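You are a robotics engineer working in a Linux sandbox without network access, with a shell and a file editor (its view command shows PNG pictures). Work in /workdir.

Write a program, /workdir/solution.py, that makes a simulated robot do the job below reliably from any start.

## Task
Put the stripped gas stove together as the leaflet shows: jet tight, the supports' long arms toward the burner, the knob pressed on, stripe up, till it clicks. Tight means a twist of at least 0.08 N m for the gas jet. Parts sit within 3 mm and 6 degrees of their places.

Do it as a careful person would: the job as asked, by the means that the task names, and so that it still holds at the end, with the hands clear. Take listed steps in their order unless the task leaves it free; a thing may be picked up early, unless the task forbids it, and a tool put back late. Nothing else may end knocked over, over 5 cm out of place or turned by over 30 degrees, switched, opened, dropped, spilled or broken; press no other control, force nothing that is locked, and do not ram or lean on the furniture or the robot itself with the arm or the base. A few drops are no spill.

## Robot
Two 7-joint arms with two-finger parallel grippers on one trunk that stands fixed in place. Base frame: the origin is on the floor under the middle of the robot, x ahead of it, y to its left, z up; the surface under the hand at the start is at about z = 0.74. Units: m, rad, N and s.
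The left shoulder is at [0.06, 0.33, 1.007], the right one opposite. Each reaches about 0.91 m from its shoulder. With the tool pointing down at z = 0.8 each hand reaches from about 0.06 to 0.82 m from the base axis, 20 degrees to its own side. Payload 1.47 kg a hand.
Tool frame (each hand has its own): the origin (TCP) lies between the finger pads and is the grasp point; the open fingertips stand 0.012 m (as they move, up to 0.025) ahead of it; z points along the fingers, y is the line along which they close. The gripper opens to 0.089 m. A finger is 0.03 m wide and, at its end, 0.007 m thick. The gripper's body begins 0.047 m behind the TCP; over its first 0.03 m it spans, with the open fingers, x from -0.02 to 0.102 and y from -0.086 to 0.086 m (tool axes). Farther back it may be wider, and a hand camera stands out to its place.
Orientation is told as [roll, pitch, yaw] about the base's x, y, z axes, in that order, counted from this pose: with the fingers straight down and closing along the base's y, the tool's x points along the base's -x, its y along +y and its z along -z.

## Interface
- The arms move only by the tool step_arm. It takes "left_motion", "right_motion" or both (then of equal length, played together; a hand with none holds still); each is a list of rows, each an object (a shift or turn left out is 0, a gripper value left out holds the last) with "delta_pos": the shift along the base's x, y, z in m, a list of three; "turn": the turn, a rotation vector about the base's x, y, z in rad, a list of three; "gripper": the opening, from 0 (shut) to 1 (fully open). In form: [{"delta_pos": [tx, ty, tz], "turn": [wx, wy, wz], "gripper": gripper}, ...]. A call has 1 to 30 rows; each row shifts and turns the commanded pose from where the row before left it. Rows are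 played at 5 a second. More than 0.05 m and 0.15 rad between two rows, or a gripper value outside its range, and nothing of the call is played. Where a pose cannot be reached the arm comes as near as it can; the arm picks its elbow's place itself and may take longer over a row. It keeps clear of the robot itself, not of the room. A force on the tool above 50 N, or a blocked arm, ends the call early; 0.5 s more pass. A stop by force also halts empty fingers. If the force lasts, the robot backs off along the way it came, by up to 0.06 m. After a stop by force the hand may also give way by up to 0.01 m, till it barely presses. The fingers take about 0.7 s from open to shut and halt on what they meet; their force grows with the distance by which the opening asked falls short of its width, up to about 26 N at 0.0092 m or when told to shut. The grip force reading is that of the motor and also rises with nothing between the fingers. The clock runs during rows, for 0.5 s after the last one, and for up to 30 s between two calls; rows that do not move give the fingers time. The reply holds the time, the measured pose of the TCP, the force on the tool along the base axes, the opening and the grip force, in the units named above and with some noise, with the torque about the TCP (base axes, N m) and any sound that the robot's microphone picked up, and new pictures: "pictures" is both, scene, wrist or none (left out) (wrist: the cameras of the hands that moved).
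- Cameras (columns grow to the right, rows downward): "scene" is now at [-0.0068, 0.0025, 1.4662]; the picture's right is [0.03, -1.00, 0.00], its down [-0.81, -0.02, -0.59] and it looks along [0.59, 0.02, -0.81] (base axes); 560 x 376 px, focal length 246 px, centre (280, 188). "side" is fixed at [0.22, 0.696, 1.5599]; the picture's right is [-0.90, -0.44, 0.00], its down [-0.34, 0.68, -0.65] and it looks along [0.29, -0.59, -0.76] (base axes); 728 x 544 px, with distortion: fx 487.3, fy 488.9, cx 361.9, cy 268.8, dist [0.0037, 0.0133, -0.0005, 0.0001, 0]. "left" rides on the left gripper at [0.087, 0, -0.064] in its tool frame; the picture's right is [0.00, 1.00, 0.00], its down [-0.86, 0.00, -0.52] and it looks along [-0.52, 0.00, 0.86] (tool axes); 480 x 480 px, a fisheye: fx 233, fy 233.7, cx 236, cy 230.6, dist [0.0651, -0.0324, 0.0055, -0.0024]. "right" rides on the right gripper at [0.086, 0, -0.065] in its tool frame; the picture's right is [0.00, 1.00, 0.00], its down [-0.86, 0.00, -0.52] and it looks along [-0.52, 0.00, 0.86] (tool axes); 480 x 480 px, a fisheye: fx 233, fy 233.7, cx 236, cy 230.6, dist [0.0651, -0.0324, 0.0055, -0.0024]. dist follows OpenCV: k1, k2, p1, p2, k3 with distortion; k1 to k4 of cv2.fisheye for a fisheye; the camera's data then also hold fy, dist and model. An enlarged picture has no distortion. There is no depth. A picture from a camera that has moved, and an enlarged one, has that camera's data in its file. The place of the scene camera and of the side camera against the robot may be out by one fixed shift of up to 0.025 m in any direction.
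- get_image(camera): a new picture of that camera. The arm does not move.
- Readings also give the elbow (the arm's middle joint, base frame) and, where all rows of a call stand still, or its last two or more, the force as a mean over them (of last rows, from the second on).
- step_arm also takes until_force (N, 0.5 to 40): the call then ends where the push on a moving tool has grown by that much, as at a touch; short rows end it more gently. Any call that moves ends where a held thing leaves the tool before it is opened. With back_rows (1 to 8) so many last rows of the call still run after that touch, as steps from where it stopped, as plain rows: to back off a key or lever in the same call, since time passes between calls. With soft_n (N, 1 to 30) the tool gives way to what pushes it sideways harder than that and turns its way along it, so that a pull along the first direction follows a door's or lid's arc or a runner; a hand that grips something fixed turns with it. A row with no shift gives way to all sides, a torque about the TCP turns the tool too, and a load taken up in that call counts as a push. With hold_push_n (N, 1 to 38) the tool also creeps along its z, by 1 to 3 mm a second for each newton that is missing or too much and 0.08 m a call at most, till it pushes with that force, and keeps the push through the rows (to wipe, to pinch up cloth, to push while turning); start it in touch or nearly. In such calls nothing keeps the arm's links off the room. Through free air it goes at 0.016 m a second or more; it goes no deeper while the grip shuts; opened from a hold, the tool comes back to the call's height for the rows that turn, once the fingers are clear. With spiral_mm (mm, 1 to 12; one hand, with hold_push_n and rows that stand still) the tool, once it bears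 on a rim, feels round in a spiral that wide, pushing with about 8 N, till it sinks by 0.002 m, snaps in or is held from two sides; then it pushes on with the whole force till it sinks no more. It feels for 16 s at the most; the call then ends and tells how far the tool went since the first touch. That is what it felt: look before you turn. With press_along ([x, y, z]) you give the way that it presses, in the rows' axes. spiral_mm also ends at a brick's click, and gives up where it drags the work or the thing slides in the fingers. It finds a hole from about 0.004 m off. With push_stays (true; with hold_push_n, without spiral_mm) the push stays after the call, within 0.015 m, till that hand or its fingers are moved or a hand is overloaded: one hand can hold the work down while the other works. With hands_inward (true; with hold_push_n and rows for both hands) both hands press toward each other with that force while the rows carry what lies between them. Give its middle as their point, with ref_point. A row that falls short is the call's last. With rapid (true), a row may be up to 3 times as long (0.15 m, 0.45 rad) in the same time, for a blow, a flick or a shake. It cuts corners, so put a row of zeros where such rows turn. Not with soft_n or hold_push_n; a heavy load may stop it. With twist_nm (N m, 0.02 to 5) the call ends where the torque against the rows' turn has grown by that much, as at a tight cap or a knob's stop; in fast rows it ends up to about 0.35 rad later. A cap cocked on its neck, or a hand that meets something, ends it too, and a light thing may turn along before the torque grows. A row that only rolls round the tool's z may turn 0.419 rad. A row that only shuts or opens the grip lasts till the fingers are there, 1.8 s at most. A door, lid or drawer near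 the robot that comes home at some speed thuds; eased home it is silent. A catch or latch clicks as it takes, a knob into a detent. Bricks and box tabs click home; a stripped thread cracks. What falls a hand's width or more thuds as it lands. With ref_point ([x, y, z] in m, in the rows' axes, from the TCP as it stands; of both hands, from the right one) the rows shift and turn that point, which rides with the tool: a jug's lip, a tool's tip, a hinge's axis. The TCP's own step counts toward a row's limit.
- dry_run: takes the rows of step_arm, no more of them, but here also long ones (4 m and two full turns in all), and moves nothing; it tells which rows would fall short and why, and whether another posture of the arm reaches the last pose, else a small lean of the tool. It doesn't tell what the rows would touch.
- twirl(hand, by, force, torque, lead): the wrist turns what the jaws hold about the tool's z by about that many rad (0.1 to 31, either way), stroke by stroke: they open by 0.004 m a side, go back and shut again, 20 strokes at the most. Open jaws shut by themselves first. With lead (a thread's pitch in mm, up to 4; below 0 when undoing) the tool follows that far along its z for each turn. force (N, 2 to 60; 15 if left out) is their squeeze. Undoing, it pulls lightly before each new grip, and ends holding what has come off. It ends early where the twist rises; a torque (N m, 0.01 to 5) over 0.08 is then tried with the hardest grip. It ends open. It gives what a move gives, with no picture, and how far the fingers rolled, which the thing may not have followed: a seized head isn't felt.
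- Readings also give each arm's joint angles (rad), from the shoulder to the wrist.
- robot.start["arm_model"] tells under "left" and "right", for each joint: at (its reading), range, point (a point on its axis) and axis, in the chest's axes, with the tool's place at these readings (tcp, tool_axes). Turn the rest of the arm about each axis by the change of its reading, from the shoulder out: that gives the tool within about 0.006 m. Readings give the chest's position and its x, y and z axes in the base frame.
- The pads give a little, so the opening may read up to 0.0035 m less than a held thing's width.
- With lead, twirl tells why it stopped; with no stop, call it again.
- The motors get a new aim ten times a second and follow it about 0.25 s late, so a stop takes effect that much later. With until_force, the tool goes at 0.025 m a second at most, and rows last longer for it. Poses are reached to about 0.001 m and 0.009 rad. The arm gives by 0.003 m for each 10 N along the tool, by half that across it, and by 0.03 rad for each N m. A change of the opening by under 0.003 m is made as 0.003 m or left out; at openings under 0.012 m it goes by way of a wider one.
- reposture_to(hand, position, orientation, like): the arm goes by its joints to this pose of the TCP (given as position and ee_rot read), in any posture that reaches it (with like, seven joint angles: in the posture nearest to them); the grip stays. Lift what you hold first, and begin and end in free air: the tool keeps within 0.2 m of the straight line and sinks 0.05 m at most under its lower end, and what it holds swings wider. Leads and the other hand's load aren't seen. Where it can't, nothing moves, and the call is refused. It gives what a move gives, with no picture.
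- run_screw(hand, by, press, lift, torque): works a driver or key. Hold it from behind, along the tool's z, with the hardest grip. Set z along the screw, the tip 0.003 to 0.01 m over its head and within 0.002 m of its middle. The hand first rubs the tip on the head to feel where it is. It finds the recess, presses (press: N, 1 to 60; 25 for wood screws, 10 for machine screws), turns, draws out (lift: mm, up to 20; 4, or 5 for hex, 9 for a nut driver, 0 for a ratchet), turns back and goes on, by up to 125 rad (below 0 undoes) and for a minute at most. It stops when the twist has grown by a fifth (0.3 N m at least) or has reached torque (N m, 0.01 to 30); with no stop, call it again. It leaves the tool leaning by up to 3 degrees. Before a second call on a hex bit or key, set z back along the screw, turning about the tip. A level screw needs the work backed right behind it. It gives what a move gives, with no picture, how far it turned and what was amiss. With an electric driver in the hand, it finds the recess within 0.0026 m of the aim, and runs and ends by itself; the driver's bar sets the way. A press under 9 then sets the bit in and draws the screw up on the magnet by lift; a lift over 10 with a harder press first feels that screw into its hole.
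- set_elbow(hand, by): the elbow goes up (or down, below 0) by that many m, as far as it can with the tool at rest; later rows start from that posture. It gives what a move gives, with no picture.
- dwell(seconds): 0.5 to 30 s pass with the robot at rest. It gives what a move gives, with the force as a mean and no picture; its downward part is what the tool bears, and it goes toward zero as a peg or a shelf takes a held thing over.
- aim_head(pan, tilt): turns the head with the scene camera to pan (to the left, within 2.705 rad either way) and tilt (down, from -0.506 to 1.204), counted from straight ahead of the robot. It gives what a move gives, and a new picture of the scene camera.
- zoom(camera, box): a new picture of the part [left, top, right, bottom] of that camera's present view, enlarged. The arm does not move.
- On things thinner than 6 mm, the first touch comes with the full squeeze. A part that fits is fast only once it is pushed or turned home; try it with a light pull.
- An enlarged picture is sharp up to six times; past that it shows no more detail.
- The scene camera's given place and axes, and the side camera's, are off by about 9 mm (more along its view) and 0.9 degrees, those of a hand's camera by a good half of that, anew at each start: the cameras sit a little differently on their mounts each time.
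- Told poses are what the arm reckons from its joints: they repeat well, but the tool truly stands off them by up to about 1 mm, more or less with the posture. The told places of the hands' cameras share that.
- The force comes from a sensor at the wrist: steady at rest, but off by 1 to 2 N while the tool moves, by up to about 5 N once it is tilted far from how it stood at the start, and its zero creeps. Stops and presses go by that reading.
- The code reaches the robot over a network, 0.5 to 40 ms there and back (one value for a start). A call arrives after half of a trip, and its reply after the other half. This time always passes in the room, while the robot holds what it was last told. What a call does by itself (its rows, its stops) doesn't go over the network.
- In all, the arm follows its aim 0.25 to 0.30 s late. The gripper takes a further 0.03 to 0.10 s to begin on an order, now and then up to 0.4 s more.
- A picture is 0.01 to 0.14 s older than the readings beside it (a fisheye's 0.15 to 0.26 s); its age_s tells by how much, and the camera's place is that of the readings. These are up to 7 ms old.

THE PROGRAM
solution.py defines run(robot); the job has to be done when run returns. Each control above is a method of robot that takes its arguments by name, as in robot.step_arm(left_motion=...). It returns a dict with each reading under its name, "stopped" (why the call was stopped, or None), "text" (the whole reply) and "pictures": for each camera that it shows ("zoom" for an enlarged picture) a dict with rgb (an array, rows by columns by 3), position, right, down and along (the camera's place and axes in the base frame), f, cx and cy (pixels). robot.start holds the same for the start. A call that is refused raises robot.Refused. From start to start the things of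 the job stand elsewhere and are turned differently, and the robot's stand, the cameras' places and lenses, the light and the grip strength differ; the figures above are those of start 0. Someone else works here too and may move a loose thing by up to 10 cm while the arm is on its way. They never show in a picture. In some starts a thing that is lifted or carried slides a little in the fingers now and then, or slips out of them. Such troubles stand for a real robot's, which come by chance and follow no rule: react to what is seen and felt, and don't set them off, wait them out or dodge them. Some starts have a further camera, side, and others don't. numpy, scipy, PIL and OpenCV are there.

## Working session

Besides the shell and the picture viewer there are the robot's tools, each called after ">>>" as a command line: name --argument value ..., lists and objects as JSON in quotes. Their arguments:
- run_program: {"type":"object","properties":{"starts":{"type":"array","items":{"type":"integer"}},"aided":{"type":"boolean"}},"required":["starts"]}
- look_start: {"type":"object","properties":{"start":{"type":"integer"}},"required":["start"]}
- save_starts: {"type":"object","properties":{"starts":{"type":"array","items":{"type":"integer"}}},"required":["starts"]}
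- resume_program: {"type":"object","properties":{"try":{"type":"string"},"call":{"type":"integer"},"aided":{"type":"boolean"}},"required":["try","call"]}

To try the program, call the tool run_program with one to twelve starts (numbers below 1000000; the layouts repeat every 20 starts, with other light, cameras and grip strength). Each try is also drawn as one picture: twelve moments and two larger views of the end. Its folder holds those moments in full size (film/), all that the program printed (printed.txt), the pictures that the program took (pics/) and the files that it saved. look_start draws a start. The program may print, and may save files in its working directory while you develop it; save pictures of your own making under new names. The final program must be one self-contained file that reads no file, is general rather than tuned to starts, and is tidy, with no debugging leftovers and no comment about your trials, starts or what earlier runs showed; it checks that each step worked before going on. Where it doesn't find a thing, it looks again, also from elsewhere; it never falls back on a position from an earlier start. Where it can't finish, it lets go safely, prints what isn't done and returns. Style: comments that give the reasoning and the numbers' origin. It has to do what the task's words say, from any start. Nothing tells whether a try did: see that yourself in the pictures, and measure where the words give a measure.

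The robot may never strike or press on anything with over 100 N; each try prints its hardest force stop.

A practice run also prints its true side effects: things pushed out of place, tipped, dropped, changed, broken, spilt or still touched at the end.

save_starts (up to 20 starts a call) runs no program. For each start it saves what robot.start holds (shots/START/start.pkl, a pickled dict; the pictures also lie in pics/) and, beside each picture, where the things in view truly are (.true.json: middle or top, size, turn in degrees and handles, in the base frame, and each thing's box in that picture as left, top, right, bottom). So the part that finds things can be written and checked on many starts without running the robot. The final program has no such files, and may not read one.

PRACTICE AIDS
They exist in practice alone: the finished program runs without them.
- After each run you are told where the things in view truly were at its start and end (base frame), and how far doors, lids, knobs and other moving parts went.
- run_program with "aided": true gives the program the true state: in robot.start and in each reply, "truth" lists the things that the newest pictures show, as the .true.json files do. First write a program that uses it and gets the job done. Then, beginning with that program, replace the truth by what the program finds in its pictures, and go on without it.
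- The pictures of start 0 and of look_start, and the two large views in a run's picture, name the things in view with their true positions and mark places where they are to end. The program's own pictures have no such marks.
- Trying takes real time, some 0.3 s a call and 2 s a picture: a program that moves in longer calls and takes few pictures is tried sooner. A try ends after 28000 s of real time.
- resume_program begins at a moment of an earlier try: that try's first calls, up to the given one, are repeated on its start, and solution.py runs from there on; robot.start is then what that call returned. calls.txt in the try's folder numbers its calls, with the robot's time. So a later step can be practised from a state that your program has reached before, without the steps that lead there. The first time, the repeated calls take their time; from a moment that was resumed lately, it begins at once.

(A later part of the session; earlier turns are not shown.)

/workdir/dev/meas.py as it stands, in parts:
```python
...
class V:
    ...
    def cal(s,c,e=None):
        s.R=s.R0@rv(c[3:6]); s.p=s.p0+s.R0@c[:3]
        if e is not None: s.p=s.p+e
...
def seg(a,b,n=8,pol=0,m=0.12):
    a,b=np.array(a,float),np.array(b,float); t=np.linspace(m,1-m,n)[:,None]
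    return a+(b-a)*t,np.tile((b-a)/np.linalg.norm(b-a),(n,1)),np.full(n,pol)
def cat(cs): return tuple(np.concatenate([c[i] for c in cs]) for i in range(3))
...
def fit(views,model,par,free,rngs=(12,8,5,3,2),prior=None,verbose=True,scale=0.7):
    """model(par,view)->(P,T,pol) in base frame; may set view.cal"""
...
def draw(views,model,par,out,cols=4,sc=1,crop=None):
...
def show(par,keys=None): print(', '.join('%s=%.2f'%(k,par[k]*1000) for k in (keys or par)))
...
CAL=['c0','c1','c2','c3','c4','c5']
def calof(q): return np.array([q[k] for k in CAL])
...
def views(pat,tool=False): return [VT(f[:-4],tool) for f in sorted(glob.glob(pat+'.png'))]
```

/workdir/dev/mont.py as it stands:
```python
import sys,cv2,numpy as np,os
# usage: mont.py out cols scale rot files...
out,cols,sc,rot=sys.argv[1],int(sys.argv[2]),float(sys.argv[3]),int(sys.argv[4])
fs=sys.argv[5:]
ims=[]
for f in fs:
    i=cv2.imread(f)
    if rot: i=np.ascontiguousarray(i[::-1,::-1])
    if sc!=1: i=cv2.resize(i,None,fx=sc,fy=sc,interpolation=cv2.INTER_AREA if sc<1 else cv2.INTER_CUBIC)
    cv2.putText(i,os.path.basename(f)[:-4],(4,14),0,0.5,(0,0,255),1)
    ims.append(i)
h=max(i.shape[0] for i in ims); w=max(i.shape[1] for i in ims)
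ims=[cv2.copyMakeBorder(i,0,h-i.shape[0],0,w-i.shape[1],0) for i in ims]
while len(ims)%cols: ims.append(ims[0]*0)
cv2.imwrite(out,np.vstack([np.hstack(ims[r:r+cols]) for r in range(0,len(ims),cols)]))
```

>>> run_program --starts '[8,19,2,7]' --aided true

```text
start 8: the program ran to its end; ended at 662 s after 618 calls; force stops 0; side effects: none; picture: runs/008_start8/film.png
truly, at the start (base frame, m): stripped gas stove middle [0.481, 0.14, 0.779], turned -90.0 degrees; spark igniter middle [0.333, 0.395, 0.78], turned -88.0 degrees; drip pan middle [0.551, 0.458, 0.754], turned -86.0 degrees; burner cup middle [0.497, -0.333, 0.766], turned -23.0 degrees; burner crown middle [0.329, 0.53, 0.756], turned -88.0 degrees; burner cap middle [0.378, -0.311, 0.748], turned 163.0 degrees; canister bay cover middle [0.521, -0.107, 0.753], turned -90.0 degrees; pan support middle [0.524, -0.204, 0.775], turned -99.0 degrees; pan support middle [0.564, -0.21, 0.775], turned -99.0 degrees; pan support middle [0.603, -0.217, 0.775], turned -99.0 degrees; pan support middle [0.643, -0.223, 0.775], turned -99.0 degrees; gas jet middle [0.331, 0.445, 0.757], turned -88.0 degrees; gas knob middle [0.309, -0.116, 0.768], turned -86.0 degrees; support rack middle [0.583, -0.22, 0.751], turned -99.0 degrees; knob rest middle [0.314, -0.116, 0.746], turned -86.0 degrees; heat cover middle [0.542, -0.5, 0.751], turned -90.0 degrees
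truly, at the end (base frame, m): stripped gas stove middle [0.481, 0.14, 0.779], turned -90.0 degrees; spark igniter middle [0.333, 0.395, 0.78], turned -88.0 degrees; drip pan middle [0.551, 0.458, 0.754], turned -86.0 degrees; burner cup middle [0.497, -0.333, 0.766], turned -23.0 degrees; burner crown middle [0.329, 0.53, 0.756], turned -88.0 degrees; burner cap middle [0.378, -0.311, 0.748], turned 163.0 degrees; canister bay cover middle [0.521, -0.107, 0.753], turned -90.0 degrees; pan support middle [0.524, -0.204, 0.775], turned -99.0 degrees; pan support middle [0.564, -0.21, 0.775], turned -99.0 degrees; pan support middle [0.603, -0.217, 0.775], turned -99.0 degrees; pan support middle [0.643, -0.223, 0.775], turned -99.0 degrees; gas jet middle [0.331, 0.445, 0.757], turned -88.0 degrees; gas knob middle [0.309, -0.116, 0.768], turned -86.0 degrees; burner parts board middle [0.331, 0.47, 0.753], turned -88.0 degrees; upper baking plate middle [0.37, -0.657, 0.766], turned -90.0 degrees; heat cover middle [0.542, -0.5, 0.751], turned -90.0 degrees
8 [-0.098 -0.473 -0.133  2.712 -0.134  0.972 -0.574]
crown 8 [-0.555 -0.466 -0.387  2.866  0.37   0.501 -1.286]
home left [-0.693 -0.717 -0.236  2.503  0.211  1.096 -1.014] -> [-0.26  -0.496 -0.012  2.182 -0.005  1.454 -0.271] [-0.274 -0.494  0.     2.182 -0.     1.453 -0.275] 2.4s (np.float64(0.0006633249580710571), np.float64(0.0028894404468068767)) None
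cup 12 [-0.063 -0.304  0.267  2.585 -0.38   0.721  1.379]
home right [-0.019 -0.457  0.225  2.302 -0.251  1.127  1.189] -> [-0.255 -0.496 -0.012  2.183 -0.007  1.452 -0.269] [-0.275 -0.494 -0.     2.182 -0.     1.454 -0.274] 2.4s (np.float64(0.0005830951894844943), np.float64(0.004570861982579536)) None
cap 10 [-0.185  0.     0.182  2.244  0.017  1.229  0.035]
home right [-0.18  -0.122  0.166  1.902  0.031  1.688  0.024] -> [-0.258 -0.494 -0.009  2.182 -0.007  1.454 -0.265] [-0.275 -0.494 -0.     2.182 -0.     1.454 -0.274] 1.2s (np.float64(0.00024494897427829084), np.float64(0.0020410612540043447)) None
knob 12 [-0.216 -0.663  1.018  2.759  0.607  0.742  0.487]
home right [-0.209 -0.853  0.67   2.368  0.4    1.34   0.466] -> [-0.267 -0.496 -0.005  2.183  0.002  1.452 -0.271] [-0.275 -0.494 -0.     2.182 -0.     1.454 -0.274] 2.4s (np.float64(0.0009539392014169628), np.float64(0.004419295183165406)) None
cov 10 [ 0.473  0.166  0.019  2.253 -0.192  0.557  0.656]
home right [ 0.466 -0.239  0.044  2.103 -0.103  1.101  0.557] -> [-0.26  -0.49  -0.009  2.178 -0.003  1.457 -0.269] [-0.275 -0.494 -0.     2.182 -0.     1.454 -0.274] 2.5s (np.float64(0.0009273618495495461), np.float64(0.004305408467848184)) None
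sup 14 [ 0.365  0.134 -0.051  2.332 -0.447  0.344  0.805]
home right [ 0.386 -0.361 -0.012  2.285 -0.234  0.878  0.585] -> [-0.264 -0.496 -0.009  2.182 -0.003  1.454 -0.271] [-0.275 -0.494 -0.     2.182 -0.     1.454 -0.274] 1.7s (np.float64(0.0008944271909998422), np.float64(0.004020687861133568)) None
bay 10 [ 0.101  0.405  0.581  1.541 -0.138  1.241  1.765]
home right [-0.044 -0.131  0.564  1.927  0.164  1.325  1.553] -> [-0.26  -0.496 -0.012  2.182 -0.003  1.454 -0.271] [-0.275 -0.494 -0.     2.182 -0.     1.454 -0.274] 2.8s (np.float64(0.0005099019513592549), np.float64(0.002857323969785951)) None
stem 12 [ 0.291 -0.33   0.742  2.84  -0.428  0.068 -2.234]
home right [ 0.773 -0.651  0.283  2.546 -0.105  0.738 -2.613] -> [-0.293 -0.494  0.014  2.182  0.005  1.454 -0.279] [-0.275 -0.494 -0.     2.182 -0.     1.454 -0.274] 3.3s (np.float64(0.00030000000000002247), np.float64(0.0015926535897932367)) None

start 19: the program ran to its end; ended at 642 s after 610 calls; force stops 0; side effects: none; picture: runs/008_start19/film.png
truly, at the start (base frame, m): stripped gas stove middle [0.531, 0.09, 0.779], turned -90.0 degrees; spark igniter middle [0.376, 0.337, 0.78], turned -86.0 degrees; drip pan middle [0.584, 0.412, 0.754], turned -70.0 degrees; burner cup middle [0.451, -0.233, 0.766], turned -102.0 degrees; burner crown middle [0.367, 0.471, 0.756], turned -86.0 degrees; burner cap middle [0.338, -0.048, 0.748], turned -77.0 degrees; canister bay cover middle [0.525, -0.132, 0.753], turned -90.0 degrees; pan support middle [0.574, -0.247, 0.775], turned -93.0 degrees; pan support middle [0.614, -0.249, 0.775], turned -93.0 degrees; pan support middle [0.654, -0.251, 0.775], turned -93.0 degrees; pan support middle [0.694, -0.252, 0.775], turned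 -93.0 degrees; gas jet middle [0.373, 0.387, 0.757], turned -86.0 degrees; gas knob middle [0.36, -0.234, 0.768], turned -94.0 degrees; knob rest middle [0.365, -0.234, 0.746], turned -94.0 degrees; support rack middle [0.634, -0.257, 0.751], turned -93.0 degrees; heat cover middle [0.592, -0.55, 0.751], turned -90.0 degrees
truly, at the end (base frame, m): stripped gas stove middle [0.531, 0.09, 0.779], turned -90.0 degrees; spark igniter middle [0.376, 0.337, 0.78], turned -86.0 degrees; drip pan middle [0.584, 0.412, 0.754], turned -70.0 degrees; burner cup middle [0.451, -0.233, 0.766], turned -102.0 degrees; burner crown middle [0.367, 0.471, 0.756], turned -86.0 degrees; burner cap middle [0.338, -0.048, 0.748], turned -77.0 degrees; canister bay cover middle [0.525, -0.132, 0.753], turned -90.0 degrees; pan support middle [0.574, -0.247, 0.775], turned -93.0 degrees; pan support middle [0.614, -0.249, 0.775], turned -93.0 degrees; pan support middle [0.654, -0.251, 0.775], turned -93.0 degrees; pan support middle [0.694, -0.252, 0.775], turned -93.0 degrees; gas jet middle [0.373, 0.387, 0.757], turned -86.0 degrees; gas knob middle [0.36, -0.234, 0.768], turned -94.0 degrees; burner parts board middle [0.371, 0.412, 0.753], turned -86.0 degrees; knob rest middle [0.365, -0.234, 0.746], turned -94.0 degrees; upper baking plate middle [0.42, -0.707, 0.766], turned -90.0 degrees
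83]
ign 8 [ 0.323  0.04  -0.155  2.194 -0.136  1.286 -0.291]
crown 8 [-0.124 -0.553 -0.532  2.852 -0.079  0.71  -1.229]
home left [-0.134 -0.757 -0.372  2.431 -0.051  1.323 -1.101] -> [-0.244 -0.492 -0.023  2.18  -0.01   1.456 -0.264] [-0.273 -0.494  0.     2.182 -0.     1.454 -0.274] 1.7s (np.float64(0.00029999999999996696), np.float64(0.002556666699350007)) None
cup 12 [0.094 0.003 0.077 2.388 0.    0.752 0.225]
home right [ 0.091 -0.204  0.072  2.018  0.016  1.326  0.211] -> [-0.264 -0.497 -0.01   2.185 -0.003  1.452 -0.274] [-0.275 -0.494 -0.     2.182  0.     1.454 -0.275] 1.3s (np.float64(0.0009000000000000674), np.float64(0.0025566666993500067)) None
cap 10 [-0.435 -0.504  1.347  2.41   0.471  0.853  0.901]
home right [-0.291 -0.595  0.99   2.082  0.38   1.339  0.873] -> [-0.271 -0.494 -0.003  2.18  -0.003  1.456 -0.274] [-0.275 -0.494 -0.     2.182  0.     1.454 -0.275] 2.2s (np.float64(0.0005196152422706701), np.float64(0.003246985224339139)) None
knob 12 [ 0.176 -0.344  0.215  2.611  0.143  0.974  0.335]
home right [ 0.169 -0.485  0.173  2.234  0.12   1.491  0.349] -> [-0.264 -0.492 -0.014  2.178  0.     1.459 -0.274] [-0.275 -0.494 -0.     2.182  0.     1.454 -0.275] 1.5s (np.float64(0.0011357816691600175), np.float64(0.007178895116904257)) None
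cov 10 [-1.845 -0.241  2.25   2.25   0.229  0.689  0.419]
home right [-1.759  0.244  2.281  1.976 -0.243  1.276  0.764] -> [-0.262 -0.494 -0.01   2.18  -0.005  1.456 -0.272] [-0.275 -0.494 -0.     2.182  0.     1.454 -0.275] 3.4s (np.float64(0.000754983443527058), np.float64(0.0041118311631031575)) None
sup 12 [ 0.079  0.297  0.178  2.039 -0.295  0.756  1.326]
home right [ 0.066 -0.164  0.192  2.002 -0.126  1.23   1.164] -> [-0.262 -0.496 -0.009  2.185 -0.003  1.452 -0.269] [-0.275 -0.494 -0.     2.182  0.     1.454 -0.275] 2.4s (np.float64(0.00042426406871192107), np.float64(0.002085962166582967)) None
bay 10 [ 0.623  0.281 -0.103  1.812 -0.073  0.983  0.942]
home right [ 0.632 -0.157 -0.082  1.993 -0.11   1.241  0.96 ] -> [-0.258 -0.496 -0.012  2.183 -0.007  1.454 -0.269] [-0.275 -0.494 -0.     2.182  0.     1.454 -0.275] 2.3s (np.float64(0.0003741657386774271), np.float64(0.0020410612540043937)) None
stem 12 [ 0.663 -0.049  0.033  2.389  0.007  0.792 -3.037]
home right [ 0.656 -0.223  0.035  2.04   0.01   1.314 -3.04 ] -> [-0.241 -0.497 -0.024  2.187 -0.012  1.45  -0.262] [-0.275 -0.494 -0.     2.182  0.     1.454 -0.275] 3.9s (np.float64(0.0004999999999999894), np.float64(0.004305408467848274)) None

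start 2: the program ran to its end; ended at 708 s after 614 calls; force stops 0; side effects: none; picture: runs/008_start2/film.png
truly, at the start (base frame, m): stripped gas stove middle [0.481, 0.19, 0.779], turned -90.0 degrees; spark igniter middle [0.328, 0.429, 0.78], turned -98.0 degrees; drip pan middle [0.614, 0.499, 0.754], turned 85.0 degrees; burner cup middle [0.622, -0.291, 0.766], turned -5.0 degrees; burner crown middle [0.348, 0.562, 0.756], turned -98.0 degrees; burner cap middle [0.284, 0.045, 0.748], turned -56.0 degrees; canister bay cover middle [0.515, -0.051, 0.753], turned -90.0 degrees; pan support middle [0.423, -0.149, 0.775], turned -93.0 degrees; pan support middle [0.463, -0.152, 0.775], turned -93.0 degrees; pan support middle [0.503, -0.154, 0.775], turned -93.0 degrees; pan support middle [0.543, -0.156, 0.775], turned -93.0 degrees; gas jet middle [0.335, 0.478, 0.757], turned -98.0 degrees; gas knob middle [0.307, -0.164, 0.768], turned -64.0 degrees; support rack middle [0.482, -0.16, 0.751], turned -93.0 degrees; knob rest middle [0.312, -0.162, 0.746], turned -64.0 degrees; heat cover middle [0.542, -0.45, 0.751], turned -90.0 degrees
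truly, at the end (base frame, m): stripped gas stove middle [0.481, 0.19, 0.779], turned -90.0 degrees; spark igniter middle [0.328, 0.429, 0.78], turned -98.0 degrees; drip pan middle [0.614, 0.499, 0.754], turned 85.0 degrees; burner cup middle [0.622, -0.291, 0.766], turned -5.0 degrees; burner crown middle [0.348, 0.562, 0.756], turned -98.0 degrees; burner cap middle [0.284, 0.045, 0.748], turned -56.0 degrees; canister bay cover middle [0.515, -0.051, 0.753], turned -90.0 degrees; pan support middle [0.423, -0.149, 0.775], turned -93.0 degrees; pan support middle [0.463, -0.152, 0.775], turned -93.0 degrees; pan support middle [0.503, -0.154, 0.775], turned -93.0 degrees; pan support middle [0.543, -0.156, 0.775], turned -93.0 degrees; gas jet middle [0.335, 0.478, 0.757], turned -98.0 degrees; gas knob middle [0.307, -0.164, 0.768], turned -64.0 degrees; burner parts board middle [0.339, 0.503, 0.753], turned -98.0 degrees; upper baking plate middle [0.37, -0.607, 0.766], turned -90.0 degrees; heat cover middle [0.542, -0.45, 0.751], turned -90.0 degrees
0.445]
ign 8 [-0.065 -0.548 -0.316  2.85  -0.237  0.836 -1.204]
crown 4 [-0.689  0.093  0.017  2.307  0.028  0.862 -2.953]
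home left [-0.665 -0.124 -0.009  1.918  0.023  1.466 -2.937] -> [-0.262 -0.492 -0.01   2.182 -0.005  1.456 -0.272] [-0.274 -0.493  0.     2.182  0.     1.453 -0.274] 3.7s (np.float64(0.00033166247903555367), np.float64(0.003940429391274341)) None
cup 12 [ 0.23   0.243 -0.171  2.215 -0.234  0.454  0.73 ]
home right [ 0.246 -0.293 -0.129  2.176 -0.223  1.026  0.674] -> [-0.267 -0.494 -0.009  2.183  0.002  1.452 -0.271] [-0.274 -0.495 -0.     2.183  0.     1.454 -0.274] 1.9s (np.float64(0.00033166247903555367), np.float64(0.0057339682369438125)) None
cap 10 [-1.227 -0.389  2.046  2.087  0.723  1.089  0.876]
home right [-0.981  0.185  1.944  1.888  0.12   1.365  1.405] -> [-0.265 -0.496 -0.007  2.183 -0.003  1.452 -0.271] [-0.274 -0.495 -0.     2.183  0.     1.454 -0.274] 3.0s (np.float64(0.0005916079783099434), np.float64(0.0004073464102065431)) None
knob 12 [-0.367 -0.202  0.679  2.581  0.38   1.061  0.368]
home right [-0.367 -0.471  0.513  2.164  0.363  1.737  0.387] -> [-0.26  -0.496 -0.01   2.183 -0.003  1.452 -0.267] [-0.274 -0.495 -0.     2.183  0.     1.454 -0.274] 1.6s (np.float64(0.00014142135623729392), np.float64(0.003835554224325815)) None
cov 10 [-0.086  0.291  0.686  2.101 -0.271  0.822  1.33 ]
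home right [-0.157 -0.136  0.682  1.918  0.077  1.323  1.066] -> [-0.293 -0.494  0.014  2.182  0.005  1.454 -0.281] [-0.274 -0.495 -0.     2.183  0.     1.454 -0.274] 2.2s (np.float64(0.0007348469228350613), np.float64(0.0020410612540043447)) None
sup 14 [0.017 0.271 0.187 1.939 0.075 1.121 0.545]
home right [0.005 0.056 0.182 1.716 0.105 1.555 0.555] -> [-0.264 -0.494 -0.007  2.183 -0.003  1.454 -0.271] [-0.274 -0.495 -0.     2.183  0.     1.454 -0.274] 1.6s (np.float64(0.0005099019513592767), np.float64(0.000407346410206788)) None
bay 10 [ 0.545  0.625  0.487  1.11  -0.415  1.618  2.405]
home right [ 0.339  0.009  0.52   1.782 -0.157  1.485  2.307] -> [-0.257 -0.496 -0.012  2.185 -0.007  1.452 -0.265] [-0.274 -0.495 -0.     2.183  0.     1.454 -0.274] 3.6s (np.float64(0.0005099019513592767), np.float64(0.0020859621665828974)) None
stem 12 [ 0.473 -0.091  0.592  2.583 -1.08   0.276 -1.59 ]
home right [ 0.843 -0.45   0.302  2.414 -0.305  0.705 -2.335] -> [-0.26  -0.496 -0.01   2.183 -0.007  1.452 -0.269] [-0.274 -0.495 -0.     2.183  0.     1.454 -0.274] 3.1s (np.float64(0.0006164414002969019), np.float64(0.0028578941617203044)) None

start 7: the program ran to its end; ended at 657 s after 584 calls; force stops 0; side effects: none; picture: runs/008_start7/film.png
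truly, at the start (base frame, m): stripped gas stove middle [0.481, 0.19, 0.779], turned -90.0 degrees; spark igniter middle [0.334, 0.415, 0.78], turned -90.0 degrees; drip pan middle [0.527, 0.496, 0.754], turned -88.0 degrees; burner cup middle [0.354, -0.287, 0.766], turned 6.0 degrees; burner crown middle [0.334, 0.55, 0.756], turned -90.0 degrees; burner cap middle [0.454, -0.229, 0.748], turned -163.0 degrees; canister bay cover middle [0.699, -0.061, 0.753], turned -90.0 degrees; pan support middle [0.533, -0.192, 0.775], turned -86.0 degrees; pan support middle [0.573, -0.189, 0.775], turned -86.0 degrees; pan support middle [0.613, -0.186, 0.775], turned -86.0 degrees; pan support middle [0.653, -0.183, 0.775], turned -86.0 degrees; gas jet middle [0.334, 0.465, 0.757], turned -90.0 degrees; gas knob middle [0.347, -0.158, 0.768], turned -108.0 degrees; support rack middle [0.594, -0.195, 0.751], turned -86.0 degrees; heat cover middle [0.542, -0.45, 0.751], turned -90.0 degrees; knob rest middle [0.352, -0.16, 0.746], turned -108.0 degrees
truly, at the end (base frame, m): stripped gas stove middle [0.481, 0.19, 0.779], turned -90.0 degrees; spark igniter middle [0.334, 0.415, 0.78], turned -90.0 degrees; drip pan middle [0.527, 0.496, 0.754], turned -88.0 degrees; burner cup middle [0.354, -0.287, 0.766], turned 6.0 degrees; burner crown middle [0.334, 0.55, 0.756], turned -90.0 degrees; burner cap middle [0.454, -0.229, 0.748], turned -163.0 degrees; canister bay cover middle [0.699, -0.061, 0.753], turned -90.0 degrees; pan support middle [0.533, -0.192, 0.775], turned -86.0 degrees; pan support middle [0.573, -0.189, 0.775], turned -86.0 degrees; pan support middle [0.613, -0.186, 0.775], turned -86.0 degrees; pan support middle [0.653, -0.183, 0.775],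 turned -86.0 degrees; gas jet middle [0.334, 0.465, 0.757], turned -90.0 degrees; gas knob middle [0.347, -0.158, 0.768], turned -108.0 degrees; burner parts board middle [0.334, 0.49, 0.753], turned -90.0 degrees; upper baking plate middle [0.37, -0.607, 0.766], turned -90.0 degrees; heat cover middle [0.542, -0.45, 0.751], turned -90.0 degrees
 8 [ 0.271 -0.26  -0.26   2.635 -0.281  0.993 -0.497]
crown 8 [ 0.49  -0.855 -1.494  2.389 -0.492  1.127 -1.707]
home left [ 0.401 -0.833 -1.1    2.059 -0.271  1.574 -1.623] -> [-0.26  -0.497 -0.01   2.185 -0.005  1.45  -0.265] [-0.273 -0.494  0.     2.182  0.     1.454 -0.274] 2.3s (np.float64(0.00014142135623729392), np.float64(0.004680507465636866)) None
cup 12 [-0.016 -0.422  0.141  2.808  0.098  0.775  0.454]
home right [-0.024 -0.637  0.101  2.356  0.07   1.442  0.459] -> [-0.257 -0.49  -0.014  2.178 -0.005  1.456 -0.269] [-0.275 -0.495 -0.     2.182  0.     1.454 -0.275] 1.6s (np.float64(0.0005099019513592985), np.float64(0.0036281515734169242)) None
cap 10 [-0.176  0.141  0.291  2.077  0.12   1.192  0.482]
home right [-0.176  0.03   0.276  1.744  0.14   1.632  0.513] -> [-0.281 -0.497  0.003  2.187  0.002  1.452 -0.272] [-0.275 -0.495 -0.     2.182  0.     1.454 -0.275] 1.6s (np.float64(0.0013379088160260378), np.float64(0.00593950871280583)) None
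knob 12 [-0.44  -0.398  0.963  2.611  0.571  0.85   1.225]
home right [-0.401 -0.632  0.677  2.222  0.463  1.47   1.257] -> [-0.288 -0.494  0.007  2.183  0.007  1.454 -0.279] [-0.275 -0.495 -0.     2.182  0.     1.454 -0.275] 2.4s (np.float64(0.0003741657386773826), np.float64(0.0047459240056552734)) None
cov 2 [-0.021  0.941  0.204  1.     0.396  1.372 -1.922]
home right [-0.211  0.012  0.208  1.848  0.531  1.511 -2.023] -> [-0.271 -0.494 -0.005  2.182  0.     1.454 -0.272] [-0.275 -0.495 -0.     2.182  0.     1.454 -0.275] 2.7s (np.float64(0.0004898979485567856), np.float64(0.004111831163103371)) None
sup 13 [ 0.368 -0.106  0.073  2.529 -0.897  0.396  1.412]
home right [ 0.485 -0.401  0.04   2.365 -0.475  0.799  0.979] -> [-0.265 -0.494 -0.007  2.182 -0.002  1.454 -0.276] [-0.275 -0.495 -0.     2.182  0.     1.454 -0.275] 2.1s (np.float64(0.0005099019513592985), np.float64(0.0041118311631031575)) None
bay 10 [ 0.777  0.545  0.119  1.333 -0.23   1.386  2.227]
home right [ 0.745 -0.012  0.138  1.803 -0.164  1.464  2.197] -> [-0.258 -0.496 -0.012  2.183 -0.003  1.454 -0.271] [-0.275 -0.495 -0.     2.182  0.     1.454 -0.275] 3.5s (np.float64(0.00041231056256176105), np.float64(0.002745856765024887)) None
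stem 12 [ 0.367  0.11   0.731  2.211 -0.159  0.822 -2.201]
home right [ 0.351 -0.168  0.686  1.951  0.068  1.285 -2.388] -> [-0.269 -0.499 -0.003  2.185 -0.002  1.452 -0.265] [-0.275 -0.495 -0.     2.182  0.     1.454 -0.275] 3.1s (np.float64(0.0008366600265340365), np.float64(0.0068758804870136785)) None
```

```bash
cd /workdir; export OMP_NUM_THREADS=1; cat > dev/m7.py <<'E'
import sys; sys.path.insert(0,'/workdir/dev')
from m2 import *
import meas
meas.OFF=0.5
np.set_printoptions(suppress=True,linewidth=200,precision=2)
out={}
if __name__=='__main__':
  for s in (8,19,2,7):
    d=f'/workdir/runs/008_start{s}/'; st=pickle.load(open(d+'start.pkl','rb')); T={t['name']:t for t in st['truth']}
    S=np.array(T['stripped gas stove']['centre'])
    q=dict(hr=0.0121,hz=0.7704,tr=0.002,tz=0.7794,br=0.0065,bz=0.7803,sr=0.0102,sz=0.7816,sx=0.041,w0=-0.103,w1=0.103,wy=0.103,wz=0.818)
    q.update(zip(CAL,np.zeros(6))); q.update(x=S[0]+0.0058,y=S[1]+0.021,yaw=-np.pi/2)
    ws=views(d+'st1_*'); vs=views(d+'st0_*')
    q=fit(ws,stove,q,CAL,rngs=(16,10,6,4),prior={k:(0,0.005) for k in CAL})
    q=fit(vs+ws,stove,q,CAL+['x','y','yaw'],rngs=(8,5,3))
    q=fit(vs+ws,stove,q,list(q),rngs=(3,2)); show(q); print(S)
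    o=[]
    for v in vs[:18]:
        p=fit([v],stove,q,['x','y'],rngs=(5,3),verbose=False); o.append([(p['x']-q['x'])*1e3,(p['y']-q['y'])*1e3])
    print(np.round(np.array(o).T,2))
    out[s]=q
  pickle.dump(out,open('/workdir/dev/q7.pkl','wb'))
E
time python dev/m7.py
```

```text
n 5863 of 6048 med |e| 0.42 px
n 9820 of 12096 med |e| 0.45 px
n 9532 of 12096 med |e| 0.41 px
hr=12.17, hz=770.32, tr=1.98, tz=779.31, br=6.53, bz=780.25, sr=10.23, sz=781.23, sx=41.01, w0=-103.05, w1=103.03, wy=102.98, wz=817.96, c0=-0.98, c1=-0.26, c2=-2.19, c3=5.13, c4=5.48, c5=0.28, x=486.84, y=161.10, yaw=-1570.46
[0.48 0.14 0.78]
[[ 0.01 -0.03  0.04  0.08  0.    0.26  0.05 -0.46 -0.09 -0.09  0.04 -0.04  0.23 -0.14  0.1  -0.08  0.04 -0.  ]
 [-0.06 -0.11  0.08  0.06  0.1  -0.03 -0.02 -0.12  0.02 -0.03 -0.05 -0.19  0.03 -0.03  0.08 -0.06  0.05  0.09]]
n 5852 of 6048 med |e| 0.45 px
n 9756 of 12096 med |e| 0.53 px
n 9456 of 12096 med |e| 0.45 px
hr=12.22, hz=769.76, tr=1.99, tz=778.71, br=6.54, bz=779.66, sr=10.30, sz=780.92, sx=41.10, w0=-103.21, w1=103.21, wy=103.20, wz=817.27, c0=-2.39, c1=0.41, c2=4.90, c3=-0.12, c4=1.20, c5=-1.34, x=537.54, y=110.92, yaw=-1570.92
[0.53 0.09 0.78]
[[-0.13 -0.12  0.1  -0.09 -0.21 -0.05 -0.04  0.25 -0.18 -0.02 -0.01  0.06  0.25  0.23 -0.13  0.08  0.06  0.07]
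 [-0.39 -0.38  0.05 -0.43 -0.14  0.05 -0.18 -0.58  0.07 -0.05  0.27 -0.07  0.09  0.21  0.03 -0.02 -0.45 -0.14]]
n 5821 of 6048 med |e| 0.42 px
n 9746 of 12096 med |e| 0.47 px
n 9452 of 12096 med |e| 0.44 px
hr=12.16, hz=770.09, tr=1.96, tz=779.08, br=6.51, bz=780.01, sr=10.26, sz=781.15, sx=41.00, w0=-102.97, w1=103.02, wy=102.88, wz=817.69, c0=-2.77, c1=0.62, c2=-2.28, c3=-8.78, c4=0.54, c5=4.62, x=486.78, y=211.17, yaw=-1570.69
[0.48 0.19 0.78]
[[-0.3  -0.21 -0.07  0.16 -0.07 -0.02  0.12  0.17 -0.27  0.29  0.07  0.09 -0.01  0.04 -0.28  0.3   0.31 -0.06]
 [ 0.25 -0.18  0.07  0.06  0.06 -0.12  0.02  0.16 -0.08  0.07  0.12  0.05 -0.06 -0.09 -0.1  -0.11  0.09 -0.06]]
n 5844 of 6048 med |e| 0.40 px
n 9786 of 12096 med |e| 0.44 px
n 9627 of 12096 med |e| 0.37 px
hr=12.15, hz=769.88, tr=1.97, tz=778.89, br=6.54, bz=779.86, sr=10.28, sz=781.02, sx=40.98, w0=-103.13, w1=103.07, wy=103.03, wz=817.48, c0=-1.56, c1=-5.02, c2=1.25, c3=0.71, c4=8.14, c5=-9.58, x=486.81, y=211.15, yaw=-1570.41
[0.48 0.19 0.78]
[[ 0.09 -0.11  0.1   0.03  0.03  0.14 -0.    0.21 -0.18 -0.01 -0.08 -0.24  0.06 -0.04  0.2  -0.09 -0.07  0.02]
 [-0.12 -0.01  0.06  0.05 -0.03 -0.17 -0.01 -0.02  0.34  0.02  0.23 -0.22  0.01  0.03 -0.11  0.19 -0.07  0.01]]
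real	0m45.493s
user	0m44.834s
sys	0m0.508s
```

```bash
cd /workdir; export OMP_NUM_THREADS=1; cat > dev/m8.py <<'E'
import sys; sys.path.insert(0,'/workdir/dev')
from m2 import *
import meas
meas.OFF=0.5
Q=pickle.load(open('/workdir/dev/q7.pkl','rb'))
def fingm(q):
    h=0.0444; cs=[]
    for s in (-1,1):
        cs+=[seg([0.015,s*(h+q['t1']),0.008],[0.015,s*(h+q['t1']),-0.004],10,s,0.02),
           seg([0.015,s*(h+0.003),q['zt']],[0.015,s*(h+0.006),q['zt']],5,s,0.02),
           seg([-0.009,s*(h+0.0003),q['zp']],[0.009,s*(h+0.0003),q['zp']],12,s,0.02),
           seg([q['xp'],s*(h+0.0003),-0.024],[q['xp'],s*(h+0.0003),0.005],18,s,0.02),
           seg([0.008,s*(h+q['t2']),-0.008],[0.008,s*(h+q['t2']),-0.022],12,s,0.02)]
    P,T,p=cat(cs); return P,T,p*0
def model(q,v):
    v.cal(v.c if v.c is not None else calof(q)); return fingm(q)
if __name__=='__main__':
    q0=dict(t1=0.0068,zt=0.0105,zp=0.011,xp=-0.0145,t2=0.0135); A=[]
    for s in Q:
        fs=views(f'/workdir/runs/008_start{s}/fin_left*',True)
        for v in fs: v.c=calof(Q[s]); v.s=s
        q=fit(fs,model,q0,list(q0),rngs=(8,5,3)); show(q); A+=fs
    q=fit(A,model,q0,list(q0),rngs=(8,5,3)); show(q)
    draw([v for v in A if 'st03' in v.name],model,q,'/workdir/view/m.png',4,1)
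    for s in Q:
        show(Q[s],CAL)
        fs=[v for v in A if v.s==s]
        for v in fs: v.c=None
        for k in range(0,len(fs),4):
            p=dict(q); p.update({c:Q[s][c] for c in CAL})
            p=fit(fs[k:k+2],model,p,CAL,rngs=(4,2),verbose=False,scale=0.3); print('   ',end=''); show(p,CAL)
E
time python dev/m8.py
```

```text
n 1107 of 2280 med |e| 0.79 px
t1=7.74, zt=10.51, zp=11.19, xp=-15.40, t2=13.88
n 1088 of 2280 med |e| 0.56 px
t1=7.73, zt=10.97, zp=11.44, xp=-15.05, t2=13.92
n 1106 of 2280 med |e| 0.53 px
t1=7.73, zt=10.81, zp=11.35, xp=-15.26, t2=13.96
n 1062 of 2280 med |e| 0.28 px
t1=7.74, zt=10.97, zp=11.45, xp=-15.17, t2=14.01
n 4360 of 9120 med |e| 0.63 px
t1=7.74, zt=10.89, zp=11.41, xp=-15.17, t2=14.00
c0=-0.98, c1=-0.26, c2=-2.19, c3=5.13, c4=5.48, c5=0.28
   c0=-0.80, c1=-0.39, c2=-1.90, c3=5.63, c4=5.05, c5=-0.20
   c0=-0.72, c1=-0.46, c2=-1.85, c3=5.31, c4=4.77, c5=0.91
   c0=-0.96, c1=-0.61, c2=-1.79, c3=3.35, c4=6.06, c5=-0.76
   c0=-0.82, c1=-0.49, c2=-1.84, c3=5.30, c4=5.43, c5=0.18
   c0=-0.50, c1=-0.54, c2=-1.87, c3=3.90, c4=2.89, c5=1.15
c0=-2.39, c1=0.41, c2=4.90, c3=-0.12, c4=1.20, c5=-1.34
   c0=-2.57, c1=0.42, c2=4.92, c3=-0.47, c4=2.21, c5=-0.55
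   c0=-2.54, c1=0.22, c2=5.01, c3=-2.86, c4=2.27, c5=-0.13
   c0=-2.64, c1=0.19, c2=5.06, c3=-3.11, c4=3.14, c5=-0.74
   c0=-2.80, c1=0.26, c2=4.98, c3=-2.36, c4=4.25, c5=-0.86
   c0=-3.01, c1=0.17, c2=5.04, c3=-3.60, c4=5.74, c5=-2.06
c0=-2.77, c1=0.62, c2=-2.28, c3=-8.78, c4=0.54, c5=4.62
   c0=-2.60, c1=0.61, c2=-2.22, c3=-8.36, c4=-0.19, c5=4.46
   c0=-2.80, c1=0.66, c2=-2.24, c3=-7.91, c4=1.11, c5=3.91
   c0=-2.79, c1=0.55, c2=-2.18, c3=-8.99, c4=1.18, c5=4.03
   c0=-2.78, c1=0.59, c2=-2.26, c3=-8.51, c4=0.92, c5=3.74
   c0=-2.81, c1=0.44, c2=-2.17, c3=-10.43, c4=1.06, c5=3.51
c0=-1.56, c1=-5.02, c2=1.25, c3=0.71, c4=8.14, c5=-9.58
   c0=-2.06, c1=-4.82, c2=1.17, c3=2.61, c4=11.72, c5=-10.70
   c0=-1.71, c1=-4.84, c2=1.16, c3=2.38, c4=9.45, c5=-9.03
   c0=-1.75, c1=-5.01, c2=1.22, c3=0.29, c4=9.60, c5=-9.59
   c0=-1.75, c1=-5.02, c2=1.26, c3=0.32, c4=9.72, c5=-9.52
   c0=-1.75, c1=-4.90, c2=1.18, c3=1.59, c4=9.60, c5=-9.46
real	0m5.198s
user	0m4.896s
sys	0m0.255s
```

View /workdir/view/m.png

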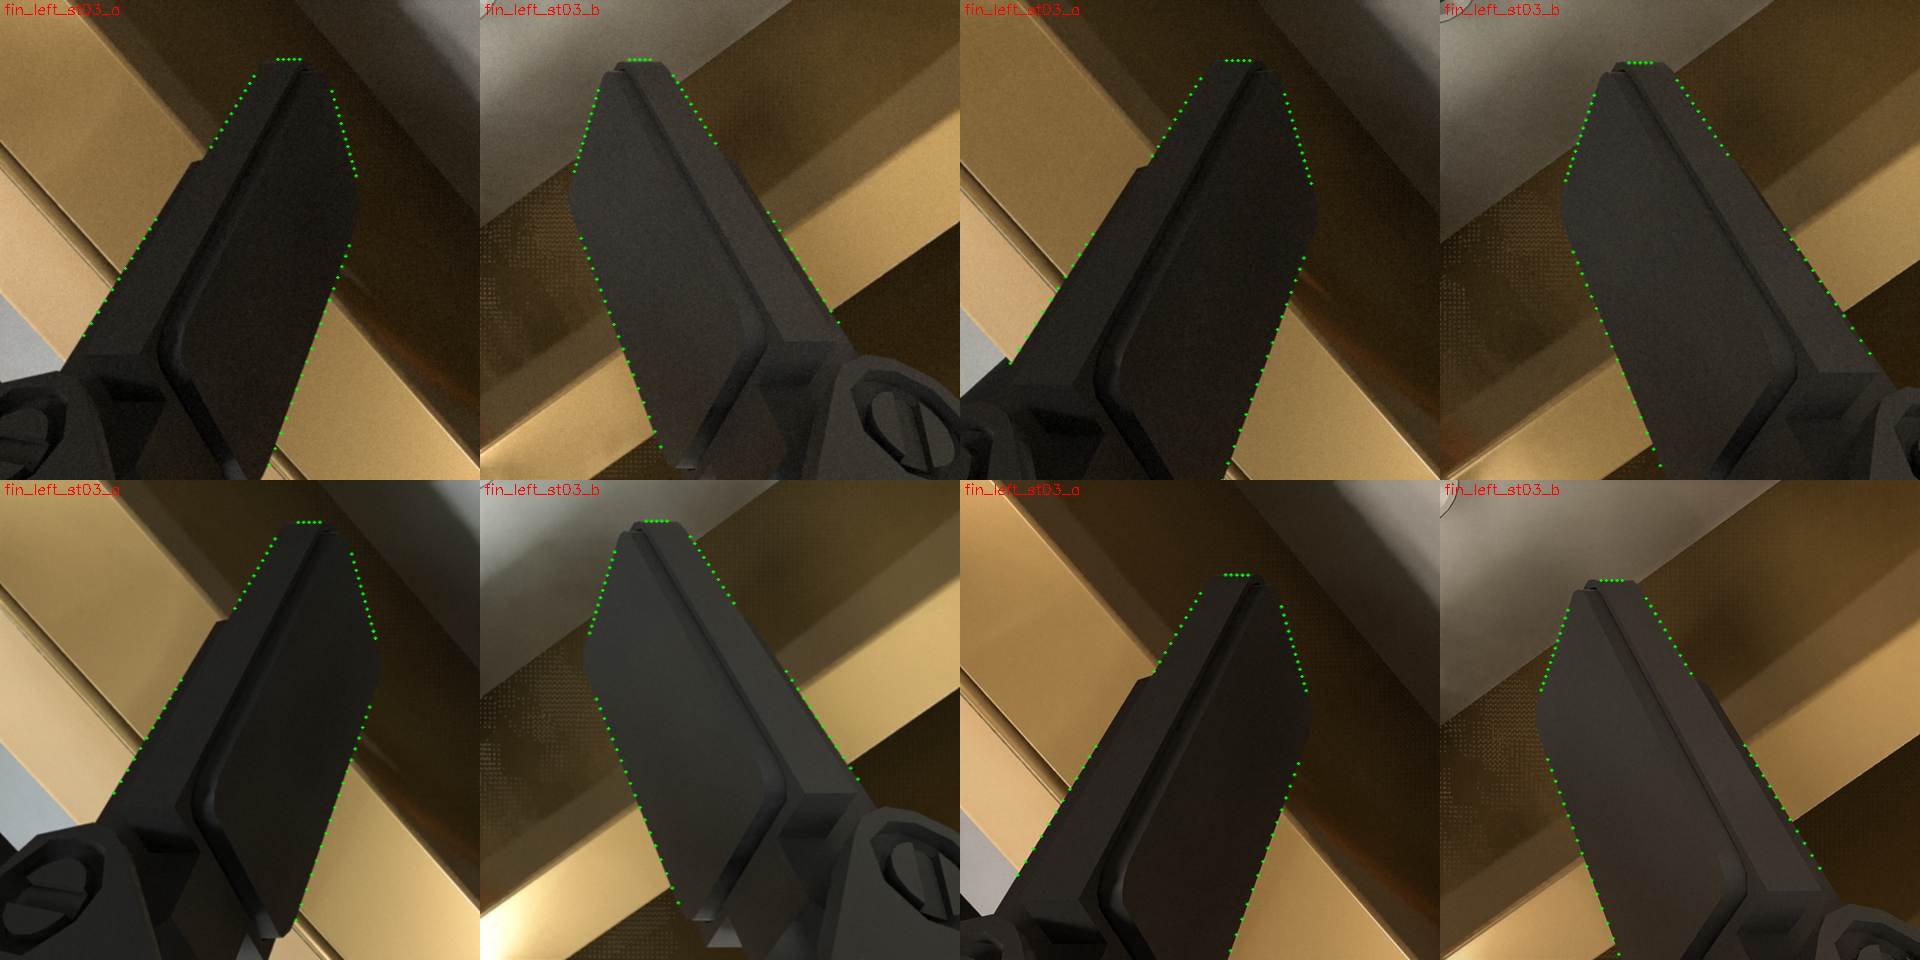

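```bash
cd /workdir; export OMP_NUM_THREADS=1; d=runs/008_start19; python dev/mont.py view/m.png 4 0.8 0 $d/stem0_{00,03,06,09}.png $d/bay0_{00,03,06,08}.png $d/knob0_{00,03,06,09}.png;  d=runs/008_start2; python dev/mont.py view/m2.png 4 0.8 0 $d/sup0_{00,03,06,09}.png $d/cov0_{00,03}.png $d/cov1_{05,08}.png $d/pan1_{00,03,06,09}.png
```

```text
(no output)
```

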